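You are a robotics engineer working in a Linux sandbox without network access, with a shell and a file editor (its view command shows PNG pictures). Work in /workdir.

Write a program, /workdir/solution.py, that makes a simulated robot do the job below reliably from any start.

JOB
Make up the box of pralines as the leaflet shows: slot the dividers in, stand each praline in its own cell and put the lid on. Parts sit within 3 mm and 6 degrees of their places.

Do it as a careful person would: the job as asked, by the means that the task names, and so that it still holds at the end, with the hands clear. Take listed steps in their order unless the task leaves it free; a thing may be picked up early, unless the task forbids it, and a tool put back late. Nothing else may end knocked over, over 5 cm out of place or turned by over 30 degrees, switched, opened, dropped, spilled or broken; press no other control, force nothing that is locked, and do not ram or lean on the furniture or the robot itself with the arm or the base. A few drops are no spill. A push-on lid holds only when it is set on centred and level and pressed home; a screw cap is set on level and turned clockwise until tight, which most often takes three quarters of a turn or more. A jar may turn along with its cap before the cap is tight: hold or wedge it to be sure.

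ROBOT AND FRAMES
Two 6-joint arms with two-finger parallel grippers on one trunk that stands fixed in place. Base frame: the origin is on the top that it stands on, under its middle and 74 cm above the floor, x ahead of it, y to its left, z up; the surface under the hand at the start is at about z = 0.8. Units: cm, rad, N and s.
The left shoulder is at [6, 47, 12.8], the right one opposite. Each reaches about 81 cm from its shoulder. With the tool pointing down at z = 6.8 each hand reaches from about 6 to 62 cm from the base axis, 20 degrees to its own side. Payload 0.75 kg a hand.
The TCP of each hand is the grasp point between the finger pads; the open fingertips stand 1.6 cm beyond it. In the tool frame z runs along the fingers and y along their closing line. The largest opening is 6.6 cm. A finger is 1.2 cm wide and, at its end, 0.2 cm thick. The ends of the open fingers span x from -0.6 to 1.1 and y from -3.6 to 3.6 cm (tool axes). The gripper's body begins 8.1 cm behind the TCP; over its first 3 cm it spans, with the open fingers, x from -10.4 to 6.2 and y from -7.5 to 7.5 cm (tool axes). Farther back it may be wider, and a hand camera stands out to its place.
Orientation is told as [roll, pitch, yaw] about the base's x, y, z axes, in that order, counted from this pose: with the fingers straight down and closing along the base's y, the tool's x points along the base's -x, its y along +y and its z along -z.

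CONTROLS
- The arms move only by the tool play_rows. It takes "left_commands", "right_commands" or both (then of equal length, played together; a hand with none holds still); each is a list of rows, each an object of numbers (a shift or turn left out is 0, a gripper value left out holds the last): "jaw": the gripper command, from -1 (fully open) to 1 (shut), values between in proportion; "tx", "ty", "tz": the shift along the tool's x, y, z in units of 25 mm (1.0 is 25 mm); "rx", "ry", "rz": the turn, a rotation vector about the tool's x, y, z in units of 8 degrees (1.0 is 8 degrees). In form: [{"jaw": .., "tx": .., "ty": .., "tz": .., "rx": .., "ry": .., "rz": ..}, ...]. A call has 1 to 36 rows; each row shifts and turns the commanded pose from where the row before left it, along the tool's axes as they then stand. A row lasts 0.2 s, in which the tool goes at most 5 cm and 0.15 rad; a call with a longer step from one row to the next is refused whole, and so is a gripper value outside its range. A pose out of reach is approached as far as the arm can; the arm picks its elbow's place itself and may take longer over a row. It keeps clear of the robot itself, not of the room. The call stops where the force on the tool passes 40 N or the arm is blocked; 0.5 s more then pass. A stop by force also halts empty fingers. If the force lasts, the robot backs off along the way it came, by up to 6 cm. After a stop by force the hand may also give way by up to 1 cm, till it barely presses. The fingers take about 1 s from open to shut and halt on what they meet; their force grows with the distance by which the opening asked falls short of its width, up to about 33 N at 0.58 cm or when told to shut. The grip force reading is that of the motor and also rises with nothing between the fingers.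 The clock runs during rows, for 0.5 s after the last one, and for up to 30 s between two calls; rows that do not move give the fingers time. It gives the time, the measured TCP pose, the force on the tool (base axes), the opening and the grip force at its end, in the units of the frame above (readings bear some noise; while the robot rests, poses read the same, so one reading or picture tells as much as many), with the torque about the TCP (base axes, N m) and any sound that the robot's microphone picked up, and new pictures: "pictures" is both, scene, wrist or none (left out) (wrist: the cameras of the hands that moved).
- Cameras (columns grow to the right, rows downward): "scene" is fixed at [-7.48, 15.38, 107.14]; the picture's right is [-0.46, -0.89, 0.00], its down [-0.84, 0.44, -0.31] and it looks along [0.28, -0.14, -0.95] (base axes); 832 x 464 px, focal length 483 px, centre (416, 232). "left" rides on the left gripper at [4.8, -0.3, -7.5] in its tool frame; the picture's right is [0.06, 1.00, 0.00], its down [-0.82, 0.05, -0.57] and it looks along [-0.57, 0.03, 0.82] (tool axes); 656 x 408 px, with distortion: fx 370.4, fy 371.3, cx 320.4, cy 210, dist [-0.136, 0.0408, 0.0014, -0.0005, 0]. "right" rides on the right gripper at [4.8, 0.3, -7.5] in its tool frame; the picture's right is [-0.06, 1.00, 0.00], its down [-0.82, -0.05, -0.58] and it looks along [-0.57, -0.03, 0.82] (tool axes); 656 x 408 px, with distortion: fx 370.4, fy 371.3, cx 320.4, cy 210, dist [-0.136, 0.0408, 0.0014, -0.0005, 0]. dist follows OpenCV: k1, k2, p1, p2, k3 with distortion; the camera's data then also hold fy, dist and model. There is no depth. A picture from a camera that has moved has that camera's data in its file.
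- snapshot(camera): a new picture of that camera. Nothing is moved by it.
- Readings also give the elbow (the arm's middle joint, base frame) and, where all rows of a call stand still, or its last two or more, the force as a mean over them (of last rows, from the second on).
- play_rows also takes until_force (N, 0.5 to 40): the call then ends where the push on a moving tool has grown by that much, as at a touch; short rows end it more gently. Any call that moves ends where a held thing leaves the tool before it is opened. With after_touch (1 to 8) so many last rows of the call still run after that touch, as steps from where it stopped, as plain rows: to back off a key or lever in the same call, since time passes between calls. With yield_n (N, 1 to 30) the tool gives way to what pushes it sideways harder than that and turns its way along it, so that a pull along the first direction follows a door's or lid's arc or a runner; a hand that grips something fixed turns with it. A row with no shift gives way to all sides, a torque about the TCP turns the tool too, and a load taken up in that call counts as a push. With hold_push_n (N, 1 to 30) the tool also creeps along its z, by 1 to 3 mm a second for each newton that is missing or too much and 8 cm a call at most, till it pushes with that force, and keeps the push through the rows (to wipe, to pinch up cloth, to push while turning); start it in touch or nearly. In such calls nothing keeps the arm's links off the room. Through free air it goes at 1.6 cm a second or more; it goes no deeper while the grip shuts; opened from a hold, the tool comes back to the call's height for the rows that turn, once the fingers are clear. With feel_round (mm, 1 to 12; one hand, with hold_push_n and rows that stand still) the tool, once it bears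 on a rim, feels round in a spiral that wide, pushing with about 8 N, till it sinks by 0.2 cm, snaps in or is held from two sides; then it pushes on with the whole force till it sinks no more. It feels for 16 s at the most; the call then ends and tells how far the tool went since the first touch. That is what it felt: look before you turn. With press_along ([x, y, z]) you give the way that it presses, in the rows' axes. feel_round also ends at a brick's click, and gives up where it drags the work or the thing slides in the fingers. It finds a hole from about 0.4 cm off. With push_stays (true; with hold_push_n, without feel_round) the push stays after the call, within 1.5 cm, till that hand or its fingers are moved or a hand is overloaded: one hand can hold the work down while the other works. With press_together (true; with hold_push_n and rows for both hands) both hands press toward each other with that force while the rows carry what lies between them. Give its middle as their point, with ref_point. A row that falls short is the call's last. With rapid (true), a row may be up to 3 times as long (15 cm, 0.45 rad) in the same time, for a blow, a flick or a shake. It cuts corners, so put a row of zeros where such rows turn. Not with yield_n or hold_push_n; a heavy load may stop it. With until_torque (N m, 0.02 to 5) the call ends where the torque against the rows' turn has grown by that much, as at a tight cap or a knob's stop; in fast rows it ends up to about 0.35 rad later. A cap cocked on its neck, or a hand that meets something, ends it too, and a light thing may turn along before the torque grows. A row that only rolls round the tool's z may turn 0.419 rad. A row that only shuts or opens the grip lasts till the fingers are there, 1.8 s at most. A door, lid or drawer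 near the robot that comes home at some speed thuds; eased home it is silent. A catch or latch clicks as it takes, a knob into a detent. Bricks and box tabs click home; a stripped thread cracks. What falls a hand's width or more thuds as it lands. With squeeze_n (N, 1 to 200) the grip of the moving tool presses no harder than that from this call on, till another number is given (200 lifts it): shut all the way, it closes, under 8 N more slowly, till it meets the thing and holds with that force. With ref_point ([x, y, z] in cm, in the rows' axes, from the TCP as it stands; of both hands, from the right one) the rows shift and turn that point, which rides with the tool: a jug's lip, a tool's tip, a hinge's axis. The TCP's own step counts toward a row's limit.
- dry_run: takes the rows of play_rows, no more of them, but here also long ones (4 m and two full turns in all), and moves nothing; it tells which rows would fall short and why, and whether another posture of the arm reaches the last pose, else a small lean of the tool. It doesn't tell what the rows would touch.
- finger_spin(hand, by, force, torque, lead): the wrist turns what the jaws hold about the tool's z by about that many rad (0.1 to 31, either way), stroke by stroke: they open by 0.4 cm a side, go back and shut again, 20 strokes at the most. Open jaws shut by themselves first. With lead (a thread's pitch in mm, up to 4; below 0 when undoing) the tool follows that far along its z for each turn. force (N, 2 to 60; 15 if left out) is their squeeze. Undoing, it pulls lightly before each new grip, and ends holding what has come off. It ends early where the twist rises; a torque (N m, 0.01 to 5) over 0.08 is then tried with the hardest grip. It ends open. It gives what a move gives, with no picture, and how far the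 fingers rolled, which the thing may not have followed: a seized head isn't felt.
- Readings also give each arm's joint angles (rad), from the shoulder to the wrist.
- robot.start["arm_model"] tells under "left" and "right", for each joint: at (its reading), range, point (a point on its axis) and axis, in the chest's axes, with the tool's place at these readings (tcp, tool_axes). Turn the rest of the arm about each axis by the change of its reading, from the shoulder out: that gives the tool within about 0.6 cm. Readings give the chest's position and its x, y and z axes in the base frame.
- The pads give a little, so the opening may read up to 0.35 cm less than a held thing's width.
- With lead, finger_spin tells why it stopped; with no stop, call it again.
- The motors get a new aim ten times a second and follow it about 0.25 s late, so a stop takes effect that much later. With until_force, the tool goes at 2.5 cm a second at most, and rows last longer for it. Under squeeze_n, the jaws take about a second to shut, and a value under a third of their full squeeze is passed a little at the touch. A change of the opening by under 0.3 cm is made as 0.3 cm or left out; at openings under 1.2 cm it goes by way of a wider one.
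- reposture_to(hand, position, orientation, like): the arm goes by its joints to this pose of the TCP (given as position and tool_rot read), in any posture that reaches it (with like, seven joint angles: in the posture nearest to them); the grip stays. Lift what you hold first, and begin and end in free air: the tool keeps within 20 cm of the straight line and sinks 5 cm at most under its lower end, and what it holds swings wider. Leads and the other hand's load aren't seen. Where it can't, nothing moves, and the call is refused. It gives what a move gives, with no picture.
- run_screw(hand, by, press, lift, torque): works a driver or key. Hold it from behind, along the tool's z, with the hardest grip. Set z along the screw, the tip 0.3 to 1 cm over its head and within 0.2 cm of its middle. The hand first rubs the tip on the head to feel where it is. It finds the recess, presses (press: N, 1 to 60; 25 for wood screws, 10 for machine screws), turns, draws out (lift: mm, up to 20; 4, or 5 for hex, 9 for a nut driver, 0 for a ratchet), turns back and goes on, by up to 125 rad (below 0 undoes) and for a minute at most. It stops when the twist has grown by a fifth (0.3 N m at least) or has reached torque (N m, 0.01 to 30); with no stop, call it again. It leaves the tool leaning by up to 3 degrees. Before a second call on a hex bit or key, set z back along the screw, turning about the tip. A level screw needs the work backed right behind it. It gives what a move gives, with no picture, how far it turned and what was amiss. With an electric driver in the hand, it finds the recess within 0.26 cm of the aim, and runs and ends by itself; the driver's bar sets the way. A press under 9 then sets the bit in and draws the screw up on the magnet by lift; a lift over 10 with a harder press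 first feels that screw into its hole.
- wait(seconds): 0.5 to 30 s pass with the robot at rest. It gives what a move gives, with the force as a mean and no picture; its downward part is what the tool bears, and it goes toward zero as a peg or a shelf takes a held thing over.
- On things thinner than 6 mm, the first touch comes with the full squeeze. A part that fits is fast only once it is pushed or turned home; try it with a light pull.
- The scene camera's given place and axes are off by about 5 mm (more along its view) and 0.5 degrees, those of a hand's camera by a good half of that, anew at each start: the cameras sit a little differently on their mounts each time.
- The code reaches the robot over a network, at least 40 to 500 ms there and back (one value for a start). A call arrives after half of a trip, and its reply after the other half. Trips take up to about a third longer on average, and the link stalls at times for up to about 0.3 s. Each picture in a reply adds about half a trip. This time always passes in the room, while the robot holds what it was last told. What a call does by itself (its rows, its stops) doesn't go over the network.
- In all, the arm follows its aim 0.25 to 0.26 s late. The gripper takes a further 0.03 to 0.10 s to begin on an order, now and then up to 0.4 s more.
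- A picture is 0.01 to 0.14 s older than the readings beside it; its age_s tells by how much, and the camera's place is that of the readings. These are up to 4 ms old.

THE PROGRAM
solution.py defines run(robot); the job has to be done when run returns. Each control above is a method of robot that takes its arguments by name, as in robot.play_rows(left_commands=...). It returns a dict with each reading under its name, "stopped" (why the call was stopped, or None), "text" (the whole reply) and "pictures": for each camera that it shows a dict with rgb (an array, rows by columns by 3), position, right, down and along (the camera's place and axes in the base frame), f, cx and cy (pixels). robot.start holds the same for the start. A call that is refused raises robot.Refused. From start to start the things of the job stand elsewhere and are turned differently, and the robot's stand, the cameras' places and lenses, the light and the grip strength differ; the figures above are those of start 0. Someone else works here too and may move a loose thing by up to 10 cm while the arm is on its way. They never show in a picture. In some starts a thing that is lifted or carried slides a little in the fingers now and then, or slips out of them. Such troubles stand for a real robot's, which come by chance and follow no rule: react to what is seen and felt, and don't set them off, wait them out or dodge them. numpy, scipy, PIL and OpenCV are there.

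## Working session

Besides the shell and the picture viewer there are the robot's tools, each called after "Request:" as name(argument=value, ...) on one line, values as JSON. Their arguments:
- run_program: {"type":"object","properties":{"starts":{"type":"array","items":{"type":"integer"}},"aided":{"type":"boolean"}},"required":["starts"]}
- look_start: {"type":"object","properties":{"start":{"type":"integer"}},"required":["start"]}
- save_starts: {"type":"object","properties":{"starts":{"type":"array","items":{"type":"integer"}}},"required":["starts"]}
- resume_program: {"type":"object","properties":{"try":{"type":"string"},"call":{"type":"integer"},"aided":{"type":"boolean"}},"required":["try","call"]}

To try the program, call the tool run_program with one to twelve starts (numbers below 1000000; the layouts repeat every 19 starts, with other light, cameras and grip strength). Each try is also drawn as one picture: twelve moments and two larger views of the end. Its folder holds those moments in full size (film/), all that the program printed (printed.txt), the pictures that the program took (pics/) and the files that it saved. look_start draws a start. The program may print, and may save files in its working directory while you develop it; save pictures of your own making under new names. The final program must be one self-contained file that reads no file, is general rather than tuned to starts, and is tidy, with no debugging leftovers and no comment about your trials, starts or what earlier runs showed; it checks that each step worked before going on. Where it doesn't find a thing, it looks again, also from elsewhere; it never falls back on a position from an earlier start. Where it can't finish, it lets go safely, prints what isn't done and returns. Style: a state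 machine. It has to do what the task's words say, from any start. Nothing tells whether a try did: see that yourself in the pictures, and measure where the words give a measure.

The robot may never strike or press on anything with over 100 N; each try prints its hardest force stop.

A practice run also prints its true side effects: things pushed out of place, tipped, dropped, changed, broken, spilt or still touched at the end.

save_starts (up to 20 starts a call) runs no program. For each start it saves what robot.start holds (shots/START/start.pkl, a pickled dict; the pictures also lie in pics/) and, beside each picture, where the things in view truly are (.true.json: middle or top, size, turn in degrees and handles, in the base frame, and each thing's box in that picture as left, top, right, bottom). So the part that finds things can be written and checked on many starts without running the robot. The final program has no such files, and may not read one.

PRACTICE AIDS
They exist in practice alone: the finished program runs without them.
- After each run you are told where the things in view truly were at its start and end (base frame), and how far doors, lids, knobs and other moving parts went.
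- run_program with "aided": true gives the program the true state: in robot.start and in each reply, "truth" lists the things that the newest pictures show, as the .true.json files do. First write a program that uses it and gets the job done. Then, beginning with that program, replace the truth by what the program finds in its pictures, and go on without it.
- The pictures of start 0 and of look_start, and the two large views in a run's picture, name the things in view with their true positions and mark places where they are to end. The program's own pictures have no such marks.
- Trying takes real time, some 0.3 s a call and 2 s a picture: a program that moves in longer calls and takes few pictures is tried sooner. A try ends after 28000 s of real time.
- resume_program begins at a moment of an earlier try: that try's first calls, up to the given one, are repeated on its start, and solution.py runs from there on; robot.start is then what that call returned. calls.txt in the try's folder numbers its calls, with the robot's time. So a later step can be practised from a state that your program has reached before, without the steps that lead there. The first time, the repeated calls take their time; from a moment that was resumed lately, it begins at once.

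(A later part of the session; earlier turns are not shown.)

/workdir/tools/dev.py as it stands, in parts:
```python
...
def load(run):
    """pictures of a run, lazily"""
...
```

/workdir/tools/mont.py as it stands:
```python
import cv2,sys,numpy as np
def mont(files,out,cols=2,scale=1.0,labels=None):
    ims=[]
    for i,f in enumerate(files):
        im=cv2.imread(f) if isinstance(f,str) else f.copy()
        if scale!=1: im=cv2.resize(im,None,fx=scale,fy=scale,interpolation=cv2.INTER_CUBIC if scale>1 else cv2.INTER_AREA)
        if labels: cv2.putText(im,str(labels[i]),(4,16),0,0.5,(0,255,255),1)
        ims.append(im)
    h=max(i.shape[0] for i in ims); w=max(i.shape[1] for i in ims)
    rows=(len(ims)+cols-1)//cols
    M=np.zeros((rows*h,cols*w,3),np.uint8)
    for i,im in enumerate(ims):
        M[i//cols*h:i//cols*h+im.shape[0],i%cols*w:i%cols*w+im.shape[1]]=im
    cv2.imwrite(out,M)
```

```bash
cd /workdir && cat src/10_geometry.py src/15_debug.py src/20_picture.py
```

```text
"""Make up a box of pralines: slot the dividers in, fill the cells and put the lid on.

Lengths are in cm and angles in rad. A pose is a 4 x 4 matrix in the base frame.
"""
from dataclasses import dataclass
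from itertools import product

import cv2
import numpy as np
from scipy.ndimage import map_coordinates
from scipy.optimize import least_squares
from scipy.spatial.transform import Rotation


class Setback(Exception):
    """A step did not work; the state machine decides whether to try it again."""


# ---------------------------------------------------------------- geometry

UP = np.array([0.0, 0.0, 1.0])
POINTING_DOWN = np.diag([-1.0, 1.0, -1.0, 1.0])


def shift(x=0.0, y=0.0, z=0.0):
    pose = np.eye(4)
    pose[:3, 3] = x, y, z
    return pose


def turn(x=0.0, y=0.0, z=0.0):
    """The pose that turns by a rotation vector."""
    pose = np.eye(4)
    pose[:3, :3] = cv2.Rodrigues(np.array([x, y, z], float))[0]
    return pose


def to_pose(vector):
    return shift(*vector[:3]) @ turn(*vector[3:])


def to_vector(pose):
    return np.r_[pose[:3, 3], Rotation.from_matrix(pose[:3, :3]).as_rotvec()]


def invert(pose):
    inverse = np.eye(4)
    inverse[:3, :3] = pose[:3, :3].T
    inverse[:3, 3] = -pose[:3, 3] @ pose[:3, :3]
    return inverse


def apply(pose, points):
    return np.asarray(points, float) @ pose[:3, :3].T + pose[:3, 3]


def difference(goal, pose):
    """The shift and turn, in base axes, that lead from pose to goal."""
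    return np.r_[goal[:3, 3] - pose[:3, 3], Rotation.from_matrix(goal[:3, :3] @ pose[:3, :3].T).as_rotvec()]


def nudge(pose, change):
    """The pose shifted, and turned about its own origin, in base axes."""
    moved = turn(*change[3:]) @ pose
    moved[:3, 3] = pose[:3, 3] + change[:3]
    return moved


def on_table(x, y, yaw):
    return shift(x, y) @ turn(z=yaw)


def tool_at(place, yaw=0.0, lean=0.0):
    """A tool pose that points down; a lean swings its fingers the way that its camera looks."""
    return shift(*place) @ turn(z=yaw) @ turn(y=-lean) @ POINTING_DOWN


def bearing(vector):
    return np.arctan2(vector[1], vector[0])


def wrap(angle, period=2 * np.pi):
    return (angle + period / 2) % period - period / 2


def unit(vectors):
    return vectors / (np.linalg.norm(vectors, axis=-1, keepdims=True) + 1e-12)


def lattice(*spans):
    """All points of a grid about the origin, from a half width and a step for each axis."""
    return np.array(list(product(*(step * np.arange(-round(half / step), round(half / step) + 1) for half, step in spans))))


def distance(a, b):
    """The distance between two places as seen from above."""
    return float(np.hypot(a[0] - b[0], a[1] - b[1]))
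import pickle, time
np.set_printoptions(suppress=True, linewidth=200, precision=2)
LOG = []
LAGS = []
STATE = dict(tag="", truth=None, extra={})
def note(*a):
    print(*[round(x, 2) if isinstance(x, float) else x for x in a], flush=True)
def record(picture):
    a = picture.arm
    picture.index = len(LOG)
    LOG.append(dict(tag=STATE["tag"], cam=a.name if a else "scene", data={k: v for k, v in picture.data.items() if k != "rgb"},
                    sum=int(picture.data["rgb"].sum()), joints=picture.joints, opening=picture.opening, truth=STATE["truth"],
                    errors=a.joint_errors.copy() if a else None, mount=a.mount.copy() if a else None, extra=dict(STATE["extra"])))
class Spy:
    def __init__(s, robot):
        s.robot = robot; s.start = robot.start; s.Refused = robot.Refused; s.calls = 0; s.clock = 0
    def __getattr__(s, name):
        def call(**k):
            r = getattr(s.robot, name)(**k); s.calls += 1
            if r.get("truth"): STATE["truth"] = r["truth"]
            s.clock = r.get("clock", s.clock)
            return r
        return call
    def save(s):
        pickle.dump(({k: v for k, v in s.start.items() if k != "pictures"}, LOG), open("log.pkl", "wb")); pickle.dump(LAGS, open("lags.pkl", "wb"))
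def mm(v): return np.asarray(v) * np.repeat([10, 57.3], 3)
# ---------------------------------------------------------------- pictures

FINGER_OUTLINE = np.array([(-0.38, 0, 1.55), (-0.38, 0.03, 1.2), (-2.9, 0.74, -5.8), (-2.9, 6.5, -5.8),
                           (1.75, 6.5, -3.6), (1.75, 2.4, -3.5), (0.85, 0.35, 1.3), (0.8, 0, 1.6)])
FINGER_EDGES = np.array([[(-0.380, 0.030, 1.2), (-1.899, 0.456, -3.0)],
                         [(1.485, 1.813, -2.16), (0.807, 0.343, 1.2)],
                         [(0.28, -0.006, 1.558), (-0.28, -0.004, 1.533)]])


def sample(channel, pixels):
    where = [pixels[..., 1].ravel(), pixels[..., 0].ravel()]
    return map_coordinates(channel, where, order=1, mode="nearest").reshape(pixels.shape[:-1])


class Picture:
    """A picture with its lens and, for a hand camera, the state of its arm."""

    def __init__(self, data, arm=None):
        self.rgb = cv2.GaussianBlur(data["rgb"].astype(np.float32), (0, 0), 0.7)
        self.size = np.array(self.rgb.shape[1::-1])
        self.focal = np.array([data["f"], data.get("fy", data["f"])])
        self.centre = np.array([data["cx"], data["cy"]]) - 0.5
        self.distortion = np.array(data.get("dist", np.zeros(5)), float)
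        self.given_pose = shift(*data["position"])
        self.given_pose[:3, :3] = Rotation.from_matrix(np.c_[data["right"], data["down"], data["along"]]).as_matrix()
        self.arm = arm
        self.data = data  #D
        self.joints = arm.joints.copy() if arm else None
        self.opening = arm.opening if arm else None
        self.clear = self.clear_view()

    @property
    def pose(self):
        """Where the camera stood, by the newest calibration."""
        if self.arm is None:
            return self.given_pose
        return self.arm.chain.pose(self.joints + self.arm.joint_errors) @ self.arm.mount

    def project(self, points):
        """Pixels of points given in the camera's frame."""
        x, y = np.moveaxis(np.clip(points[..., :2] / np.maximum(points[..., 2:], 0.1), -1.4, 1.4), -1, 0)
        k1, k2, p1, p2, k3 = self.distortion
        r = x * x + y * y
        gain = 1 + r * (k1 + r * (k2 + r * k3))
        bent = [x * gain + 2 * p1 * x * y + p2 * (r + 2 * x * x), y * gain + p1 * (r + 2 * y * y) + 2 * p2 * x * y]
        return np.stack(bent, -1) * self.focal + self.centre

    def rays(self, pixels):
        """Rays through pixels, in the camera's frame."""
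        pixels = np.asarray(pixels, float)
        rays = np.concatenate([(pixels - self.centre) / self.focal, np.ones(pixels.shape[:-1] + (1,))], -1)
        for _ in range(6):
            rays[..., :2] += (pixels - self.project(rays)) / self.focal
        return rays

    def pixels(self, places):
        return self.project(apply(invert(self.pose), places))

    def places(self, pixels, height):
        """Where the rays through pixels meet a level plane."""
        pose = self.pose
        rays = self.rays(pixels) @ pose[:3, :3].T
        return pose[:3, 3] + rays * ((height - pose[2, 3]) / np.minimum(rays[..., 2:], -0.05))

    def edge_normals(self, points, directions):
        pixels = self.project(points)
        along = unit(self.project(points + 0.01 * directions) - pixels)
        return pixels, np.c_[-along[:, 1], along[:, 0]]

    def clear_view(self):
        """A mask that is 1 wherever neither the fingers nor the picture's border are near."""
        mask = np.zeros(self.rgb.shape[:2], np.uint8)
        mask[2:-2, 2:-2] = 1
        if self.arm:
            outline = np.linspace(FINGER_OUTLINE, np.roll(FINGER_OUTLINE, -1, 0), 10, axis=1).reshape(-1, 3)
            for side in (1, -1):
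                finger = (outline + [0, self.opening / 2, 0]) * [1, side, 1]
                cv2.fillPoly(mask, [self.project(apply(invert(self.arm.mount), finger)).round().astype(np.int32)], 0)
        return cv2.erode(mask, np.ones((7, 7), np.uint8)).astype(np.float32)


def seek_edges(channel, pixels, normals, reach):
    """Find the nearest strong rise of a channel along each normal; give its pixel and a weight."""
    steps = np.arange(-reach - 1, reach + 1.01, 0.5)
    profile = sample(channel, pixels[:, None] + steps[None, :, None] * normals[:, None])
    rise, steps = profile[:, 2:] - profile[:, :-2], steps[1:-1]
    peaks = np.zeros(rise.shape, bool)
    peaks[:, 1:-1] = (rise[:, 1:-1] >= rise[:, 2:]) & (rise[:, 1:-1] > rise[:, :-2])
    merit = peaks * np.sqrt(np.maximum(rise, 0)) * np.exp(-0.5 * (steps / reach) ** 2)
    best, rows = np.clip(merit.argmax(1), 1, len(steps) - 2), np.arange(len(pixels))
    before, peak, after = (rise[rows, best + k] for k in (-1, 0, 1))
    offset = steps[best] + 0.5 * np.clip(0.5 * (before - after) / np.minimum(before - 2 * peak + after, -1e-6), -1, 1)
    weights = np.where((merit.max(1) > 0) & (peak > 3), np.minimum(peak / 12, 1), 0)
    return pixels + offset[:, None] * normals, weights


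@dataclass
class Fit:
    """A thing's pose in the camera's frame, and how well its edges agree with the picture."""
    pose: np.ndarray
    information: np.ndarray
    agreeing: int
    share: float


def match_edges(picture, channel, edges, pose, slides, turns):
    """The pose, among slides and turns in the thing's own frame, at which its edges best match the picture."""
    points, directions = edges
    if len(points) < 6:
        return pose
    soft = cv2.GaussianBlur(channel, (0, 0), 1.2)
    slopes = np.dstack([cv2.Sobel(soft, cv2.CV_32F, 1, 0), cv2.Sobel(soft, cv2.CV_32F, 0, 1)])
    slopes *= (picture.clear / (np.linalg.norm(slopes, axis=2) + 25))[..., None]
    slides, trials = slides @ pose[:3, :3].T, []
    for trial in (pose @ turned for turned in turns):
        seen = apply(trial, points)
        normals = picture.edge_normals(seen, directions @ trial[:3, :3].T)[1]
        pixels = np.clip(picture.project((seen + slides[:, None]).astype(np.float32)).round().astype(int), 0, picture.size - 1)
        match = (slopes[pixels[..., 1], pixels[..., 0]] * normals).sum((1, 2))
        trials.append((match.max(), shift(*slides[match.argmax()]) @ trial))
    return max(trials, key=lambda trial: trial[0])[1]


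def fit_edges(picture, channel, edges_at, pose, leeway, reaches):
    """Move a pose, within its leeway along and about its own axes, until the edges lie on the picture's.

    edges_at(pose) gives points on the edges and directions that have the brighter side on their right.
    """
    start, prior = pose, np.diag(np.asarray(leeway, float) ** -2)
    for count, reach in enumerate(np.repeat(reaches, 2)):
        if count % 4 == 0:
            points, directions = edges_at(pose)
            if len(points) < 6:
                return Fit(start, prior, 0, 0.0)
        pixels, normals = picture.edge_normals(apply(pose, points), directions @ pose[:3, :3].T)
        found, strength = seek_edges(channel, pixels, normals, reach)
        for _ in range(3):
            seen = apply(pose, points)
            pixels = picture.project(seen)
            slope = 1e4 * ((picture.project(seen + 1e-4 * pose[:3, :3].T[:, None]) - pixels) * normals).sum(2).T
            jacobian = np.c_[slope, np.cross(points, slope)]
            misses = ((found - pixels) * normals).sum(1)
            weights = strength / (1 + (misses / (0.2 * reach)) ** 2)
            information = jacobian.T @ (jacobian * weights[:, None]) + prior
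            pull = jacobian.T @ (weights * misses) - prior @ to_vector(invert(start) @ pose)
            pose = pose @ to_pose(np.linalg.solve(information, pull))
    agree = (strength > 0) & (np.abs(misses) < 1)
    return Fit(pose, information, int(agree.sum()), float(agree.mean()))


def fit_mount(pictures, mount):
    """Find where the camera truly sits on the hand from the outlines of the fingers."""
    points = np.concatenate([np.linspace(*edge, count) for edge, count in zip(FINGER_EDGES, (24, 18, 6))])
    directions = np.repeat(FINGER_EDGES[:, 1] - FINGER_EDGES[:, 0], (24, 18, 6), 0)
    directions = np.r_[directions, directions * [-1, 1, -1]]
    outlines = [np.concatenate([(points + [0, p.opening / 2, 0]) * [1, side, 1] for side in (1, -1)]) for p in pictures]
    greys = [p.rgb.mean(2) for p in pictures]
    shifts = np.array(list(product(np.arange(-0.9, 0.91, 0.1), repeat=3)))
    contrast = np.zeros(len(shifts))
    for picture, outline, grey in list(zip(pictures, outlines, greys))[:2]:
        soft = np.log(cv2.GaussianBlur(grey, (0, 0), 2) + 10)
        normals = picture.edge_normals(apply(invert(mount), outline), directions @ mount[:3, :3])[1]
        pixels = picture.project(apply(invert(mount), outline - shifts[:, None]))
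        contrast += (sample(soft, pixels + 3 * normals) - sample(soft, pixels - 3 * normals)).mean(1)
    change = np.r_[shifts[contrast.argmax()], 0, 0, 0]
    for reach in (10, 6, 4, 3, 2):
        view, targets = invert(nudge(mount, change)), []
        for picture, outline, grey in zip(pictures, outlines, greys):
            pixels, normals = picture.edge_normals(apply(view, outline), directions @ view[:3, :3].T)
            found, weights = seek_edges(grey, pixels, normals, reach)
            targets.append((found, normals * (weights * ((pixels > 3) & (pixels < picture.size - 4)).all(1))[:, None]))

        def misses(change):
            view = invert(nudge(mount, change))
            rows = [((found - picture.project(apply(view, outline))) * normals).sum(1)
                    for picture, outline, (found, normals) in zip(pictures, outlines, targets)]
            return np.concatenate(rows + [change / np.repeat([0.6, 0.005], 3)])

        change = least_squares(misses, change, loss="cauchy", f_scale=0.2 * reach, x_scale="jac",
                               jac=lambda c: numeric_jacobian(misses, c), max_nfev=8).x
    return nudge(mount, change)


def numeric_jacobian(function, values, step=1e-4):
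    base = function(values)
    return np.stack([(function(values + step * e) - base) / step for e in np.eye(len(values))], 1)
```

```bash
cd /workdir && cat src/30_shapes.py src/50_calibration.py
```

```text
# ---------------------------------------------------------------- box, rack and dividers

PITCH = 4.0
FLOOR, RIM = 1.2, 2.98
DIVIDER_HEIGHT = 1.8
RACK_FLOOR = 0.8


@dataclass(eq=False)
class Divider:
    """A divider: the pose of the middle of its lower edge in the rack and in the box, y along it."""
    long: bool
    in_rack: np.ndarray
    in_box: np.ndarray

    @property
    def half_length(self):
        return 8.2 if self.long else 6.2


DIVIDERS = [Divider(True, shift(-5.6, 0, RACK_FLOOR), shift(2, 0, FLOOR)),
            Divider(True, shift(-2.8, 0, RACK_FLOOR), shift(-2, 0, FLOOR))]
DIVIDERS += [Divider(False, shift(2.8 * k, 0, RACK_FLOOR), shift(0, PITCH * (k - 1), FLOOR) @ turn(z=np.pi / 2))
             for k in range(3)]


class Shape:
    """A thing built of convex prisms, each with a tone from 0 (dark) to 1 (bright); nan is unknown."""
    backdrop = np.nan

    def __init__(self):
        self.planes, self.tones, self.edges = [], [], []

    def plate(self, pose, outline, thickness, tone, top=None, tracked=True):
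        """Add a plate with an outline in the y and z of a pose, between two values of its x."""
        near, far = (apply(pose, [(x, y, z) for y, z in outline]) for x in thickness)
        following = np.roll(near, -1, 0)
        faces = np.array([near[:3], far[:3], *zip(near, following, far)])
        normals = unit(np.cross(faces[:, 1] - faces[:, 0], faces[:, 2] - faces[:, 0]))
        normals *= np.sign((normals * (faces[:, 0] - (near + far).mean(0) / 2)).sum(1))[:, None]
        planes, tones = np.tile([0, 0, 1, 1e6], (8, 1)), np.full(8, float(tone))
        planes[:len(faces)] = np.c_[normals, (normals * faces[:, 0]).sum(1)]
        if top is not None:
            tones[planes[:, 2] > 0.9] = top
        self.planes.append(planes)
        self.tones.append(tones)
        if tracked:
            self.edges += [*zip(near, following), *zip(far, np.roll(far, -1, 0)), *zip(near, far)]

    def block(self, pose, xs, ys, zs, tone, **options):
        self.plate(pose, [(ys[0], zs[0]), (ys[1], zs[0]), (ys[1], zs[1]), (ys[0], zs[1])], xs, tone, **options)

    def comb(self, pose, teeth, half_length, height, thickness, tone, **options):
        """Add a row of plates parted by slots with flared mouths."""
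        slot = np.array([(0.157, 0), (0.157, height - 0.41), (0.27, height)])
        end = np.array([(half_length, 0), (half_length, height)])
        for k in range(teeth):
            left = slot + [(k - teeth / 2) * PITCH, 0] if k else end * [-1, 1]
            right = slot * [-1, 1] + [(k + 1 - teeth / 2) * PITCH, 0] if k < teeth - 1 else end
            self.plate(pose, np.r_[left[::-1], right], thickness, tone, **options)

    def divider(self, divider, pose, tone):
        faces, length = (-0.105, 0.105), divider.half_length
        if divider.long:
            self.comb(pose, 4, length, DIVIDER_HEIGHT, faces, tone, top=1.0)
            self.block(pose, faces, (-5, 5), (0, DIVIDER_HEIGHT / 2), tone, tracked=False)
        else:
            self.comb(pose @ shift(z=DIVIDER_HEIGHT) @ turn(y=np.pi), 3, length, DIVIDER_HEIGHT, faces, tone, top=1.0)
            self.block(pose, faces, (-3, 3), (DIVIDER_HEIGHT / 2, DIVIDER_HEIGHT), tone, top=1.0, tracked=False)

    def trace(self, origin, rays):
        """The depth and the tone of what each ray meets first."""
        planes = np.array(self.planes, np.float32)
        rates = (rays.astype(np.float32) @ planes[..., :3].reshape(-1, 3).T).reshape(len(rays), len(planes), 8)
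        rates[np.abs(rates) < 1e-9] = 1e-9
        depths = (planes[..., 3] - planes[..., :3] @ origin.astype(np.float32)) / rates
        entries = np.where(rates < 0, depths, -1e9)
        entry = entries.max(2)
        entry[(entry > np.where(rates > 0, depths, 1e9).min(2)) | (entry < 0)] = np.inf
        rows, first = np.arange(len(rays)), entry.argmin(1)
        tones = np.array(self.tones)[first, entries[rows, first].argmax(1)]
        return entry[rows, first], np.where(np.isfinite(entry[rows, first]), tones, self.backdrop)

    def visible_edges(self, picture, pose, spacing=0.35):
        """Points on the edges that show with a clear step in tone, the brighter side on their right."""
        points, directions = [], []
        for a, b in self.edges:
            count = max(1, int(np.linalg.norm(b - a) / spacing))
            points.append(a + (b - a) * (np.arange(count)[:, None] + 0.5) / count)
            directions.append(np.tile(b - a, (count, 1)))
        points, directions = np.concatenate(points), unit(np.concatenate(directions))
        seen, camera = apply(pose, points), invert(pose)
        pixels, normals = picture.edge_normals(seen, directions @ pose[:3, :3].T)
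        keep = np.flatnonzero((seen[:, 2] > 1) & (sample(picture.clear, pixels) > 0.5))

        def beside(offset):
            return self.trace(camera[:3, 3], picture.rays(pixels[keep] + offset * normals[keep]) @ camera[:3, :3].T)

        (left_depth, left), (right_depth, right) = beside(-0.15), beside(0.15)
        shows = (np.abs(np.minimum(left_depth, right_depth) - seen[keep, 2]) < 0.12) & (np.abs(right - left) > 0.27)
        keep, left, right = keep[shows], left[shows], right[shows]
        wide = (np.abs(beside(-1.8)[1] - left) < 0.27) & (np.abs(beside(1.8)[1] - right) < 0.27)
        return points[keep[wide]], directions[keep[wide]] * np.sign(right - left)[wide, None]

    def channel(self, picture):
        return picture.rgb[..., 0]

    def fit(self, picture, pose, leeway=(3.0, 0.15), reaches=(8, 6, 4, 3, 2, 2)):
        return fit_edges(picture, self.channel(picture), lambda at: self.visible_edges(picture, at),
                         pose, np.repeat(leeway, 3), reaches)

    def search(self, picture, pose, span):
        """The pose within span of the given one at which the edges best match the picture."""
        step = 2.5 * pose[2, 3] / picture.focal[0]
        turns = [shift(z=rise) @ turn(z=yaw) for rise, yaw in lattice((0.4 * span, 0.2 * span), (0.016 * span,) * 2)]
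        return match_edges(picture, self.channel(picture), self.visible_edges(picture, pose, 0.6), pose,
                           lattice((span, step), (span, step), (0, 1)), turns)


class BoxShape(Shape):
    """The blue box with its slotted gold lining, its long side along y."""
    backdrop = 0.4

    def __init__(self, dividers=(), filled=()):
        super().__init__()
        height = RIM - FLOOR
        for quarter in range(4):
            pose = turn(z=quarter * np.pi / 2) @ shift(z=FLOOR)
            inner, half, teeth = (7.96, 5.96, 3) if quarter % 2 else (5.96, 7.96, 4)
            self.comb(pose, teeth, half, height, (inner, inner + 0.32), 1.0)
            self.block(pose, (inner + 0.32, inner + 0.55), (-half - 0.55, half + 0.55), (0, height - 0.1), 0.0, tracked=False)
            self.block(pose, (inner + 1.14, inner + 2.3), (-0.7 * half, 0.7 * half), (-0.4, -0.05), np.nan, tracked=False)
        self.block(np.eye(4), (-7.05, 7.05), (-9.04, 9.04), (0.8, FLOOR), 0.0)
        self.block(np.eye(4), (-8.6, 8.6), (-10.6, 10.6), (0, 0.8), 0.7, tracked=False)
        for divider in dividers:
            self.divider(divider, divider.in_box, 0.8)
        for x, y in filled:
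            self.block(shift(x, y, FLOOR), (-1.45, 1.45), (-1.45, 1.45), (0, 2.3), np.nan, tracked=False)


class RackShape(Shape):
    """The wooden rack with the dividers that stand in it."""
    backdrop = 0.0

    def __init__(self, dividers):
        super().__init__()
        for divider in dividers:
            self.divider(divider, divider.in_rack, 0.55)
        self.block(np.eye(4), (-6.9, 6.9), (-4.5, 4.5), (0, RACK_FLOOR), 0.3, tracked=False)
        for side in (-1, 1):
            self.block(shift(y=4 * side), (-6.9, 6.9), (-0.5, 0.5), (RACK_FLOOR, 1.5), 0.4, tracked=False)

    def channel(self, picture):
        return picture.rgb @ np.float32([0.3, 1.0, -0.8])


def fit_divider(picture, box, placed, divider, pose, tool=None, span=1.0):
    """Fit a divider in its own plane; the box is given in the camera's frame and all else in the box's."""
    def edges_at(seen):
        there, scene = invert(box) @ seen, BoxShape(placed)
        scene.edges = []
        scene.divider(divider, there, 0.8)
        if tool is not None:
            scene.plate(tool, [(-2.4, -3), (2.4, -3), (0.4, 1.7), (-0.4, 1.7)], (-0.9, 1.2), np.nan, tracked=False)
        points, directions = scene.visible_edges(picture, box, 0.15)
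        return apply(invert(there), points), directions @ there[:3, :3]

    red, seen = picture.rgb[..., 0], box @ pose
    seen = match_edges(picture, red, edges_at(seen), seen, lattice((0, 1), (span, 0.1), (span, 0.1)),
                       [turn(x=pitch) for pitch, in lattice((0.2 * span, 0.02))])
    fit = fit_edges(picture, red, edges_at, seen, (0.03, 1, 1, 0.2, 0.01, 0.003), (4, 3, 2, 2))
    fit.pose = invert(box) @ fit.pose
    return fit


def blobs_on_table(picture, mask, height, areas):
    """Middle, yaw of the short side and area of each patch of a mask whose size on the table fits."""
    mask = cv2.morphologyEx((mask * picture.clear).astype(np.uint8), cv2.MORPH_OPEN, np.ones((3, 3), np.uint8))
    mask = cv2.morphologyEx(mask, cv2.MORPH_CLOSE, np.ones((7, 7), np.uint8))
    found = []
    for contour in cv2.findContours(mask, cv2.RETR_EXTERNAL, cv2.CHAIN_APPROX_SIMPLE)[0]:
        if cv2.contourArea(contour) > 400:
            outline = picture.places(contour[:, 0], height)[:, :2].astype(np.float32)
            middle, sides, angle = cv2.minAreaRect(outline)
            area = cv2.contourArea(outline)
            if areas[0] < area < areas[1] and max(sides) < 26:
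                found.append((*middle, wrap(np.radians(angle) + (sides[0] > sides[1]) * np.pi / 2, np.pi), area))
    return found


def blue_patches(picture):
    red, green, blue = np.moveaxis(picture.rgb, 2, 0)
    return blobs_on_table(picture, (blue > 1.25 * red + 4) & (blue > 1.08 * green + 2), FLOOR, (60, 340))


def wooden_patches(picture):
    red, green, blue = np.moveaxis(picture.rgb, 2, 0)
    return blobs_on_table(picture, (red > 1.12 * green) & (red > 1.7 * blue + 5) & (green > blue), 1.5, (70, 260))
# ---------------------------------------------------------------- calibration

class Calibration:
    """Joint errors of the arms and places of the fixed things, from sightings by the hand cameras."""

    def __init__(self, arms):
        self.arms = arms
        self.places = {}
        self.sightings = []

    def pose_of(self, name):
        return on_table(*self.places[name])

    def add(self, name, picture, fit):
        chain, joints, thing = picture.arm.chain, picture.joints + picture.arm.joint_errors, self.pose_of(name)
        slides, turns = chain.jacobian(joints).reshape(2, 3, 6)
        slides = slides + np.cross(turns.T, thing[:3, 3] - chain.pose(joints)[:3, 3]).T
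        play = 0.0015 * np.r_[thing[:3, :3].T @ slides, thing[:3, :3].T @ turns]
        spread = np.linalg.inv(fit.information) + play @ play.T + np.diag(np.repeat([0.03, 0.001], 3) ** 2)
        self.sightings.append((name, picture.arm, picture.joints, fit.pose, np.linalg.inv(np.linalg.cholesky(spread))))
        self.solve()

    def solve(self):
        names = list(self.places)
        reaches = [arm.chain.jacobian(arm.chain.home)[:3] for arm in self.arms]

        def unpack(values):
            return dict(zip(self.arms, values[:12].reshape(2, 6))), dict(zip(names, values[12:].reshape(-1, 3)))

        def misses(values):
            errors, places = unpack(values)
            rows = [values[:12] / 0.045, (values[12:] - start[12:]) / 100]
            rows += [reach @ errors[arm] / 0.7 for arm, reach in zip(self.arms, reaches)]
            for name, arm, joints, seen, weight in self.sightings:
                camera = arm.chain.pose(joints + errors[arm]) @ arm.mount
                rows.append(weight @ to_vector(invert(camera @ seen) @ on_table(*places[name])))
            return np.concatenate(rows)

        start = np.concatenate([arm.joint_errors for arm in self.arms] + [self.places[name] for name in names])
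        result = least_squares(misses, start, jac=lambda v: numeric_jacobian(misses, v), x_scale="jac",
                               loss="soft_l1", f_scale=2.5, max_nfev=20, ftol=1e-4)
        errors, self.places = unpack(result.x)
        self.residual = result.fun[18 + 3 * len(names):].reshape(-1, 6)  #D
        for arm in self.arms:
            arm.joint_errors = errors[arm]
```

```bash
cd /workdir && cat src/40_arm.py exp1.py build.py tools/dev.py
```

```text
# ---------------------------------------------------------------- arms

MOVING_JOINTS = [0, 1, 3, 4, 5, 6]
FRICTION = np.array([2.7, 11, 5, 3, 3, 2.5]) / 1000  # how far each joint trails its command
SAG = np.array([0, 15, 5, 0, 0, 0]) / 1000  # how far its load draws it off
WIDEST = 6.6
ROW_UNITS = np.repeat([2.5, np.radians(8)], 3)


class Chain:
    """The kinematics of one arm."""

    def __init__(self, model, chest):
        self.home = np.array(model["at"])[MOVING_JOINTS]
        self.limits = np.array(model["range"])[MOVING_JOINTS]
        self.points = np.array(model["point"])[MOVING_JOINTS] + chest
        self.axes = unit(np.array(model["axis"])[MOVING_JOINTS])
        self.tool = shift(*(chest + model["tcp"]))
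        self.tool[:3, :3] = Rotation.from_matrix(np.array(model["tool_axes"]).T).as_matrix()
        self.shoulder = self.points[1]
        self.wrist = apply(invert(self.tool), self.points[4])
        self.upper_arm, self.forearm = np.linalg.norm(np.diff(self.points[[1, 2, 4]], axis=0), axis=1)

    def links(self, joints):
        """How each link has moved from where it was at the start."""
        links = [np.eye(4)]
        for point, axis, angle in zip(self.points, self.axes, joints - self.home):
            link = turn(*(axis * angle))
            link[:3, 3] = point - link[:3, :3] @ point
            links.append(links[-1] @ link)
        return np.array(links[1:])

    def pose(self, joints):
        return self.links(joints)[-1] @ self.tool

    def jacobian(self, joints):
        links = self.links(joints)
        axes = np.einsum("nij,nj->ni", links[:, :3, :3], self.axes)
        points = np.einsum("nij,nj->ni", links[:, :3, :3], self.points) + links[:, :3, 3]
        return np.r_[np.cross(axes, (links[-1] @ self.tool)[:3, 3] - points).T, axes.T]

    def solve(self, pose, joints):
        """The joint angles next to the given ones that put the tool at pose."""
        for _ in range(25):
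            jacobian, error = self.jacobian(joints), difference(pose, self.pose(joints))
            step = np.linalg.solve(jacobian.T @ jacobian + 1e-5 * np.eye(6), jacobian.T @ error)
            joints = joints + step * 0.4 / max(0.4, np.abs(step).max())
            if np.abs(step).max() < 1e-4:
                break
        return joints

    def slack(self, pose):
        """How far the arm is from being stretched out with the tool at pose."""
        return self.upper_arm + self.forearm - np.linalg.norm(apply(pose, self.wrist) - self.shoulder)

    def reaches(self, pose, spare=0.8):
        """Whether a pose is well within the joints' ranges and away from a straight wrist."""
        wrist = apply(pose, self.wrist) - self.shoulder
        length, outward = np.linalg.norm(wrist), unit(wrist * [1, 1, 0])
        if length > self.upper_arm + self.forearm - spare or wrist @ outward < 10:
            return False
        pitch = np.arcsin(wrist[2] / length) - np.arccos(
            (length ** 2 + self.forearm ** 2 - self.upper_arm ** 2) / (2 * length * self.forearm))
        forearm = np.cos(pitch) * outward + np.sin(pitch) * UP
        bend_axis = np.cross(forearm, pose[:3, 2])
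        return (0.3 < np.arccos(forearm @ pose[:3, 2]) < 2.08 and bend_axis @ np.cross(UP, outward) > 0.15
                and unit(bend_axis) @ pose[:3, 1] > -0.9)

    def to_polar(self, pose):
        """A pose as radius, bearing and height about the shoulder, with the tool's lean and twist."""
        place = pose[:3, 3] - self.shoulder * [1, 1, 0]
        facing = turn(z=-bearing(place)) @ pose
        axis = np.cross(-UP, facing[:3, 2])
        lean = unit(axis) * np.arccos(np.clip(-facing[2, 2], -1, 1))
        twist = bearing(-(turn(*-lean) @ facing)[:3, 0])
        return np.array([np.hypot(*place[:2]), bearing(place), place[2], lean[0], lean[1], twist])

    def from_polar(self, polar):
        radius, angle, height, lean_x, lean_y, twist = polar
        return (on_table(*self.shoulder[:2], angle) @ shift(radius, 0, height) @ turn(lean_x, lean_y)
                @ turn(z=twist) @ POINTING_DOWN)


class Arm:
    """One arm, moved by true poses: its joint errors and the lag from friction are made up for."""

    def __init__(self, robot, name):
        self.robot, self.name = robot, name
        self.side = 1 if name == "left" else -1
        self.chain = Chain(robot.start["arm_model"][name], np.array(robot.start["chest position"]))
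        self.joint_errors = np.zeros(6)
        self.read(robot.start)
        self.command = self.joints
        self.mount = to_pose(MOUNTS[name])

    def read(self, reply):
        self.reading = shift(*reply[f"{self.name}_position"])
        self.reading[:3, :3] = Rotation.from_euler("xyz", reply[f"{self.name}_tool_rot"]).as_matrix()
        self.reading = self.reading @ POINTING_DOWN
        self.joints = self.chain.solve(self.reading, np.array(reply[f"{self.name}_joint angles"])[MOVING_JOINTS])
        self.opening = reply[f"{self.name}_opening"]
        self.grip_force = reply[f"{self.name}_grip_force"]
        self.reply = reply  #D

    @property
    def pose(self):
        return self.chain.pose(self.joints + self.joint_errors)

    def play(self, rows, **options):
        for first in range(0, len(rows), 36):
            reply = self.robot.play_rows(**{f"{self.name}_commands": rows[first:first + 36]}, **options)
            self.read(reply)
            if reply["stopped"]:
                self.command = self.joints
                raise Setback(f"the {self.name} arm was stopped: {reply['stopped']}")

    def joints_for(self, pose):
        """The readings at which the tool is truly at a pose."""
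        return self.chain.solve(pose, self.joints + self.joint_errors) - self.joint_errors

    def command_for(self, joints, ways):
        """The command under which the joints, moving in the given ways, come to these angles."""
        load = np.hypot(*(apply(self.chain.pose(joints), self.chain.wrist) - self.chain.shoulder)[:2]) / 42
        return joints - SAG * [0, load, 1, 1, 1, 1] + ways * FRICTION * [1, load, 1, 1, 1, 1]

    def follow(self, path, free=True):
        """Go through joint angles; in free air, correct the belief about the command by where the arm ends."""
        rows, last, ways = [], self.joints, np.zeros(6)
        for joints in path:
            moving = np.abs(joints - last) > 0.0015
            ways = np.where(moving, np.sign(joints - last), ways)
            last = np.where(moving, joints, last)
            command = np.where(ways != 0, self.command_for(joints, ways), self.command)
            step = to_vector(invert(self.chain.pose(self.command)) @ self.chain.pose(command)) / ROW_UNITS
            pieces = int(max(np.linalg.norm(step[:3]) / 1.9, np.linalg.norm(step[3:]) / 1.0)) + 1
            rows += [dict(zip(("tx", "ty", "tz", "rx", "ry", "rz"), (step / pieces).tolist()))] * pieces
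            self.command = command
        self.play(rows + [{}])
        if free:
            LAGS.append((self.name, self.joints.copy(), ways, self.joints - path[-1], len(rows), STATE["tag"]))  #D
            self.command = np.clip(self.command + 0.7 * np.abs(ways) * (self.joints - path[-1]),
                                   self.command_for(self.joints, -1.5), self.command_for(self.joints, 1.5))

    def move(self, *goals, speed=2.5, **options):
        """Go along straight lines through poses, at speed cm a row, easing into the last."""
        path, pose, joints = [], self.pose, self.joints + self.joint_errors
        for goal in goals:
            change = difference(goal, pose)
            count = int(np.ceil(max(np.linalg.norm(change[:3]) / speed, np.linalg.norm(change[3:]) / 0.1, 1)))
            shares = np.arange(1, count + 1) / count
            if goal is goals[-1]:
                shares = np.r_[shares[:-1], 1 - 0.4 / count, 1 - 0.12 / count, 1]
            for share in shares:
                joints = self.chain.solve(self.within_reach(nudge(pose, share * change)), joints)
                path.append(joints - self.joint_errors)
            pose = goal
        self.follow(path, **options)

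    def travel(self, goal, height, speed=3.5, **options):
        """Swing round the shoulder to a pose, no lower on the way than height."""
        start, end = (self.chain.to_polar(pose) for pose in (self.pose, goal))
        corners = [start.copy(), end.copy()]
        for corner in corners:
            corner[2] = max(corner[2], height)
        count = int(np.ceil(np.abs((corners[1] - corners[0]) / [3, 0.06, 3, 0.08, 0.08, 0.1]).max() * 3.5 / speed))
        poses = [self.chain.from_polar(polar) for polar in np.linspace(*corners, count + 1)]
        self.move(*poses[int(start[2] >= height):len(poses) - int(end[2] >= height)], goal, speed=speed * 1.3, **options)

    def approach(self, goal, tolerance=0.06, tries=5):
        """Come down on a pose, again and again in the same way, until the tool is close enough to it."""
        target = self.joints_for(goal)
        run_up = self.joints_for(self.within_reach(shift(z=1.0) @ goal)) - target
        run_up = np.where(run_up < 0, -1, 1) * np.maximum(np.abs(run_up), 0.008)
        for _ in range(tries):
            self.follow([target + share * run_up for share in (1, 1, 1, 0.7, 0.45, 0.2, 0)])
            error = difference(goal, self.pose)
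            note("  approach", error * np.repeat([10, 57.3], 3), (self.joints - target) * 1000)  #D
            if np.abs(error * [1, 1, 0.5, 5, 5, 10]).max() < tolerance:
                break

    def viewpoint(self, target, gap, twist=0.0, lean=0.0):
        """A pose from which the camera looks at a place, twisted and leant from looking outward."""
        pose = tool_at((0, 0, 0), bearing(target - self.chain.shoulder) + twist, lean)
        camera = pose @ self.mount
        return self.within_reach(shift(*(target - camera[:3, 3] - gap * camera[:3, 2])) @ pose, 1.5)

    def within_reach(self, pose, spare=0.4):
        """The pose, drawn level towards the shoulder as far as needed."""
        inward = unit((self.chain.shoulder - apply(pose, self.chain.wrist)) * [1, 1, 0])
        for _ in range(5):
            pose = shift(*(inward * max(0.0, spare - self.chain.slack(pose)))) @ pose
        return pose

    def open_to(self, width):
        self.play([{"jaw": float(np.clip(1 - 2 * width / WIDEST, -1, 1))}])

    def squeeze(self, force):
        self.play([{"jaw": 1.0}], squeeze_n=force)

    def look(self):
        picture = Picture(self.robot.snapshot(camera=self.name)["pictures"][self.name], self)
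        record(picture)  #D
        return picture


MOUNTS = {"left": np.array([4.625, -0.19, -7.629, -0.49, -0.462, 1.46]),
          "right": np.array([4.688, 0.236, -7.522, -0.469, -0.499, 1.574])}
def sight(cal, arm, name, shape, span=0):
    p = arm.look(); g = invert(p.pose) @ cal.pose_of(name)
    if span: g = shape.search(p, g, span)
    f = shape.fit(p, g); ok = f.share > .7 and f.agreeing > 60
    note(name, arm.name, p.index, f.share, f.agreeing, difference(p.pose @ f.pose, cal.pose_of(name)) * np.repeat([10, 57.3], 3))
    if ok: cal.add(name, p, f)
    return ok
def local(cal, arm, name, shape):
    p = arm.look(); f = shape.fit(p, invert(p.pose) @ cal.pose_of(name), (0.15, 0.006), (6, 4, 3, 2))
    L = p.pose @ f.pose
    note('local', name, p.index, f.share, f.agreeing, difference(arm.pose, L @ invert(cal.pose_of(name)) @ arm.pose) * np.repeat([10, 57.3], 3))
    return L
def run(robot):
    robot = Spy(robot)
    try: work(robot)
    finally: robot.save(); note('calls', robot.calls, 'clock', robot.clock)
def work(robot):
    L, R = Arm(robot, 'left'), Arm(robot, 'right'); cal = Calibration([L, R]); pics = []
    for a in (R, L):
        a.travel(tool_at((33, 42 * a.side, 26), 0, .1), 22)
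        note(a.name, 'lag', (a.joints - a.command) * 1000)
        p1 = a.look(); a.open_to(1.4); p2 = a.look(); a.open_to(WIDEST)
        a.mount = fit_mount([p1, p2], a.mount); pics.append(p1)
    sc = Picture(robot.snapshot(camera='scene')['pictures']['scene']); record(sc); pics.append(sc)
    b = max((b for p in pics for b in blue_patches(p)), key=lambda b: b[3]); note('blue', b)
    cal.places['box'] = np.array(b[:3]); B = BoxShape()
    for a in (R, L):
        for k, (gap, tw, ln) in enumerate(((32, 0, -.1), (27, -.6, 0), (25, .7, 0), (24, 0, .3))):
            a.travel(a.viewpoint(np.r_[cal.places['box'][:2], 2], gap, tw, ln), 8)
            sight(cal, a, 'box', B, (3.5, 1.5, 0, 0)[k])
        if a is R: a.travel(tool_at((28, -40, 18), 0, 0), 12)
    b = min((b for p in pics for b in wooden_patches(p) if distance(b, cal.places['box']) > 15), key=lambda b: distance(b, cal.places['box'])); note('wood', b)
    cal.places['rack'] = np.r_[b[:2], 0]; K = RackShape(DIVIDERS)
    for k, (gap, tw, ln) in enumerate(((28, 0, -.1), (22, -.9, 0))):
        L.travel(L.viewpoint(np.r_[cal.places['rack'][:2], 2], gap, tw, ln), 8); sight(cal, L, 'rack', K, (3, 0)[k])
    note(cal.places)
    R.travel(R.viewpoint(np.r_[cal.places['box'][:2], 2.5], 29, -.35, .25), 10)
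    for k, d in enumerate(DIVIDERS):
        K = RackShape(DIVIDERS[k:]); B = BoxShape(DIVIDERS[:k]); STATE['tag'] = f'div{k}'
        for lean in np.radians([0, 8, 16, 24, 30]):
            grip = shift(0, -1.0 if d.long else 0, DIVIDER_HEIGHT - .95) @ tool_at((0, 0, 0), -np.pi / 2, lean) @ shift(-0.22, 0, -1.55)
            if L.chain.reaches(shift(z=4) @ cal.pose_of('box') @ d.in_box @ grip): break
        note('divider', k, 'lean', lean)
        L.open_to(1.8)
        L.travel(shift(z=1.6) @ cal.pose_of('rack') @ d.in_rack @ grip, 8)
        rack = local(cal, L, 'rack', K)
        L.approach(rack @ d.in_rack @ grip, .1, 3)
        L.squeeze(200); note('grip', L.opening, L.grip_force)
        e = to_vector(invert(rack @ d.in_rack) @ L.pose @ invert(grip)); note('grip err', mm(e))
        grip = to_pose(e * [0, 1, 1, 1, 0, 0]) @ grip
        L.move(shift(z=3) @ L.pose, speed=1)
        tilt = .43 / d.half_length
        def at(along, height, pitch): return d.in_box @ shift(0, along, height) @ turn(x=pitch)
        hover = at(.09, 1.78 + .43 + .45, tilt)
        L.travel(shift(z=1.2) @ cal.pose_of('box') @ hover @ grip, 9)
        box = local(cal, L, 'box', B)
        def watch(tag):
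            p = R.look(); f = B.fit(p, invert(p.pose) @ cal.pose_of('box'), (.2, .008), (6, 4, 3, 2)); tool = invert(box) @ L.pose
            g = fit_divider(p, f.pose, DIVIDERS[:k], d, tool @ invert(grip), tool)
            LOG[-1]['extra'] = dict(box=f.pose, div=g.pose, k=k, tool=tool)
            note(tag, p.index, 'box', f.share, f.agreeing, 'div', g.share, g.agreeing, 'slip', mm(to_vector(grip @ invert(tool) @ g.pose)), 'at', mm(to_vector(invert(d.in_box) @ g.pose)))
            return invert(g.pose) @ tool
        def rep(t, want): note(t, mm(to_vector(invert(box @ want) @ L.pose @ invert(grip))), L.reply['left_wrist_force'])
        L.approach(box @ hover @ grip, .15, 2)
        box = local(cal, L, 'box', B)
        seen = watch('watch')
        grip = to_pose(to_vector(seen @ invert(grip)) * [0, 1, 1, 1, 0, 0]) @ grip
        L.approach(box @ hover @ grip)
        rep('HOVER', hover)
        for t, w in (('P1', at(.09, 1.7, tilt)), ('P2', at(-.16, 1.55, tilt)), ('P3', at(-.14, .7, 0)), ('P4', at(0, -.2, 0))):
            L.move(box @ w @ grip, speed=.25, free=False); rep(t, w)
        watch('seated')
        L.open_to(1.3); L.move(shift(z=4) @ L.pose, speed=1)
    L.open_to(WIDEST); L.travel(L.viewpoint(np.r_[cal.places['box'][:2], 2], 25, 0, 0), 8); L.look()
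import sys,glob,re
final='final' in sys.argv
extra=[a for a in sys.argv[1:] if a.endswith('.py')]
parts=sorted(glob.glob('/workdir/src/[0-9]*.py'))
if extra: parts=[p for p in parts if not p.endswith('_job.py')]+extra
if final: parts=[p for p in parts if 'debug' not in p]
txt='\n\n\n'.join(open(p).read().strip('\n') for p in parts)+'\n'
if final: txt=''.join(l for l in txt.splitlines(True) if not l.rstrip().endswith('#D'))
open('/workdir/lib_only.py' if 'lib' in sys.argv else '/workdir/solution.py','w').write(txt)
import sys,glob,pickle,time,os
sys.path.insert(0,'/workdir/tools')
for _p in sorted(glob.glob('/workdir/src/[0-9]*.py')):
    exec(compile(open(_p).read(),_p,'exec'))
from mont import mont
np.set_printoptions(suppress=True,linewidth=220,precision=2)
class FakeRobot:
    def __init__(s,st): s.start=st
def survey(n):
    st,rk,log=pickle.load(open(f'/workdir/runs/005_start{n}/log.pkl','rb'));rb=FakeRobot(st)
    arms={c:Arm(rb,c) for c in('left','right')};pics=[]
    for l in log:
        a=arms.get(l['cam'])
        if a:a.read(l['read'])
        p=Picture(l['pic'],a);p.tag=l['tag'];p.truth=l['truth'];pics.append(p)
    return st,rk,arms,pics
def bgr(pic,g=.7): return np.ascontiguousarray((255*(np.clip(pic.rgb[...,::-1],0,255)/255.)**g).astype(np.uint8))
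def dots(im,uv,col=(0,255,0),s=1,r=1):
    for u in uv: cv2.circle(im,tuple(np.round(((u+.5)*s-.5)*8).astype(int)),int(r*8),col,-1,cv2.LINE_AA,3)
    return im
def overlay(pic,shape,pose,s=1):
    im=cv2.resize(bgr(pic),None,fx=s,fy=s,interpolation=cv2.INTER_CUBIC)
    P,D=shape.visible_edges(pic,pose,.2)
    return dots(im,pic.project(apply(pose,P)),s=s,r=.8)[::-1,::-1].copy()
def load(run):
    """pictures of a run, lazily"""
    d=glob.glob(f'/workdir/runs/{run}')[0];st,log=pickle.load(open(d+'/log.pkl','rb'));rb=FakeRobot(st)
    files=sorted(glob.glob(d+'/pics/*.png'),key=lambda f:int(os.path.basename(f).split('_')[0]));files=[f for f in files if not os.path.basename(f).startswith('000')]
    import copy
    arms={c:Arm(rb,c) for c in('left','right')}
    def get(i,final=False):
        l=log[i];rgb=cv2.imread(files[i])[...,::-1].copy();assert int(rgb.sum())==l['sum'],(files[i],len(files),len(log))
        a=None
        if l['cam']!='scene':
            a=copy.copy(arms[l['cam']]);m=[x for x in log if x['cam']==l['cam']][-1] if final else l
            a.joints=l['joints'];a.opening=l['opening'];a.joint_errors=m['errors'];a.mount=m['mount']
        p=Picture(dict(l['data'],rgb=rgb),a);p.tag=l['tag'];p.truth=l['truth'];p.extra=l['extra'];return p
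    return st,log,get
def show(run,idx,cols=3,scale=.8,out='/workdir/v/a.png',box=None,g=.8):
    st,log,get=load(run);ims=[]
    for i in idx:
        p=get(i);im=bgr(p,g);im=im[::-1,::-1] if p.arm else im
        if box: im=im[box[1]:box[3],box[0]:box[2]]
        ims.append(np.ascontiguousarray(im))
    mont(ims,out,cols=cols,scale=scale,labels=[f"{i} {log[i]['tag']}" for i in idx])
```

View /workdir/start0/pics/000_scene.png

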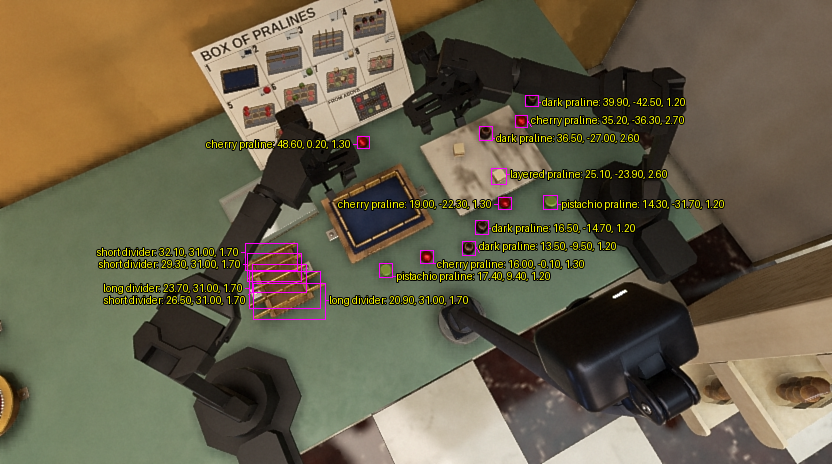

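```bash
cd /workdir && ls runs shots shots/2 runs/010* && python3 -c "
import json
t=json.load(open('shots/2/'+[f for f in __import__('os').listdir('shots/2') if 'true' in f][0])) if any('true' in f for f in __import__('os').listdir('shots/2')) else None
print(json.dumps(t)[:1500])
"; ls shots/2/*; cat tools/mont.py tools/crop.py
```

```text
runs:
002_start1
003_start0
004_start0
005_start20
005_start21
005_start24
005_start26
005_start27
005_start28
005_start31
005_start35
006_start2
007_start2
008_start2
009_start2
010_start2
011_start2

runs/010_start2:
calls.txt
film
film.png
lags.pkl
log.pkl
pics
printed.txt
solution.py

shots:
0
1
10
11
12
13
14
15
16
17
18
2
3
4
5
6
7
8
9

shots/2:
pics
start.pkl
null
shots/2/start.pkl

shots/2/pics:
000_left.json
000_left.png
000_left.true.json
000_right.json
000_right.png
000_right.true.json
000_scene.json
000_scene.png
000_scene.true.json
import cv2,sys,numpy as np
def mont(files,out,cols=2,scale=1.0,labels=None):
    ims=[]
    for i,f in enumerate(files):
        im=cv2.imread(f) if isinstance(f,str) else f.copy()
        if scale!=1: im=cv2.resize(im,None,fx=scale,fy=scale,interpolation=cv2.INTER_CUBIC if scale>1 else cv2.INTER_AREA)
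        if labels: cv2.putText(im,str(labels[i]),(4,16),0,0.5,(0,255,255),1)
        ims.append(im)
    h=max(i.shape[0] for i in ims); w=max(i.shape[1] for i in ims)
    rows=(len(ims)+cols-1)//cols
    M=np.zeros((rows*h,cols*w,3),np.uint8)
    for i,im in enumerate(ims):
        M[i//cols*h:i//cols*h+im.shape[0],i%cols*w:i%cols*w+im.shape[1]]=im
    cv2.imwrite(out,M)
import cv2,numpy as np
def crop(im,x0,y0,x1,y1,s=6,gamma=1.0,grid=10):
    if isinstance(im,str): im=cv2.imread(im)
    c=im[y0:y1,x0:x1]
    c=cv2.resize(c,None,fx=s,fy=s,interpolation=cv2.INTER_CUBIC)
    if gamma!=1: c=(255*(c/255.)**gamma).astype(np.uint8)
    c=np.ascontiguousarray(c)
    if grid:
        for x in range((x0+grid-1)//grid*grid,x1,grid):
            X=int((x-x0+.5)*s); cv2.line(c,(X,0),(X,6),(255,255,255),1)
            if x%(2*grid)==0: cv2.putText(c,str(x),(X-12,18),0,0.4,(255,255,255),1)
        for y in range((y0+grid-1)//grid*grid,y1,grid):
            Y=int((y-y0+.5)*s); cv2.line(c,(0,Y),(6,Y),(255,255,255),1)
            if y%(2*grid)==0: cv2.putText(c,str(y),(8,Y+4),0,0.4,(255,255,255),1)
    return c
```

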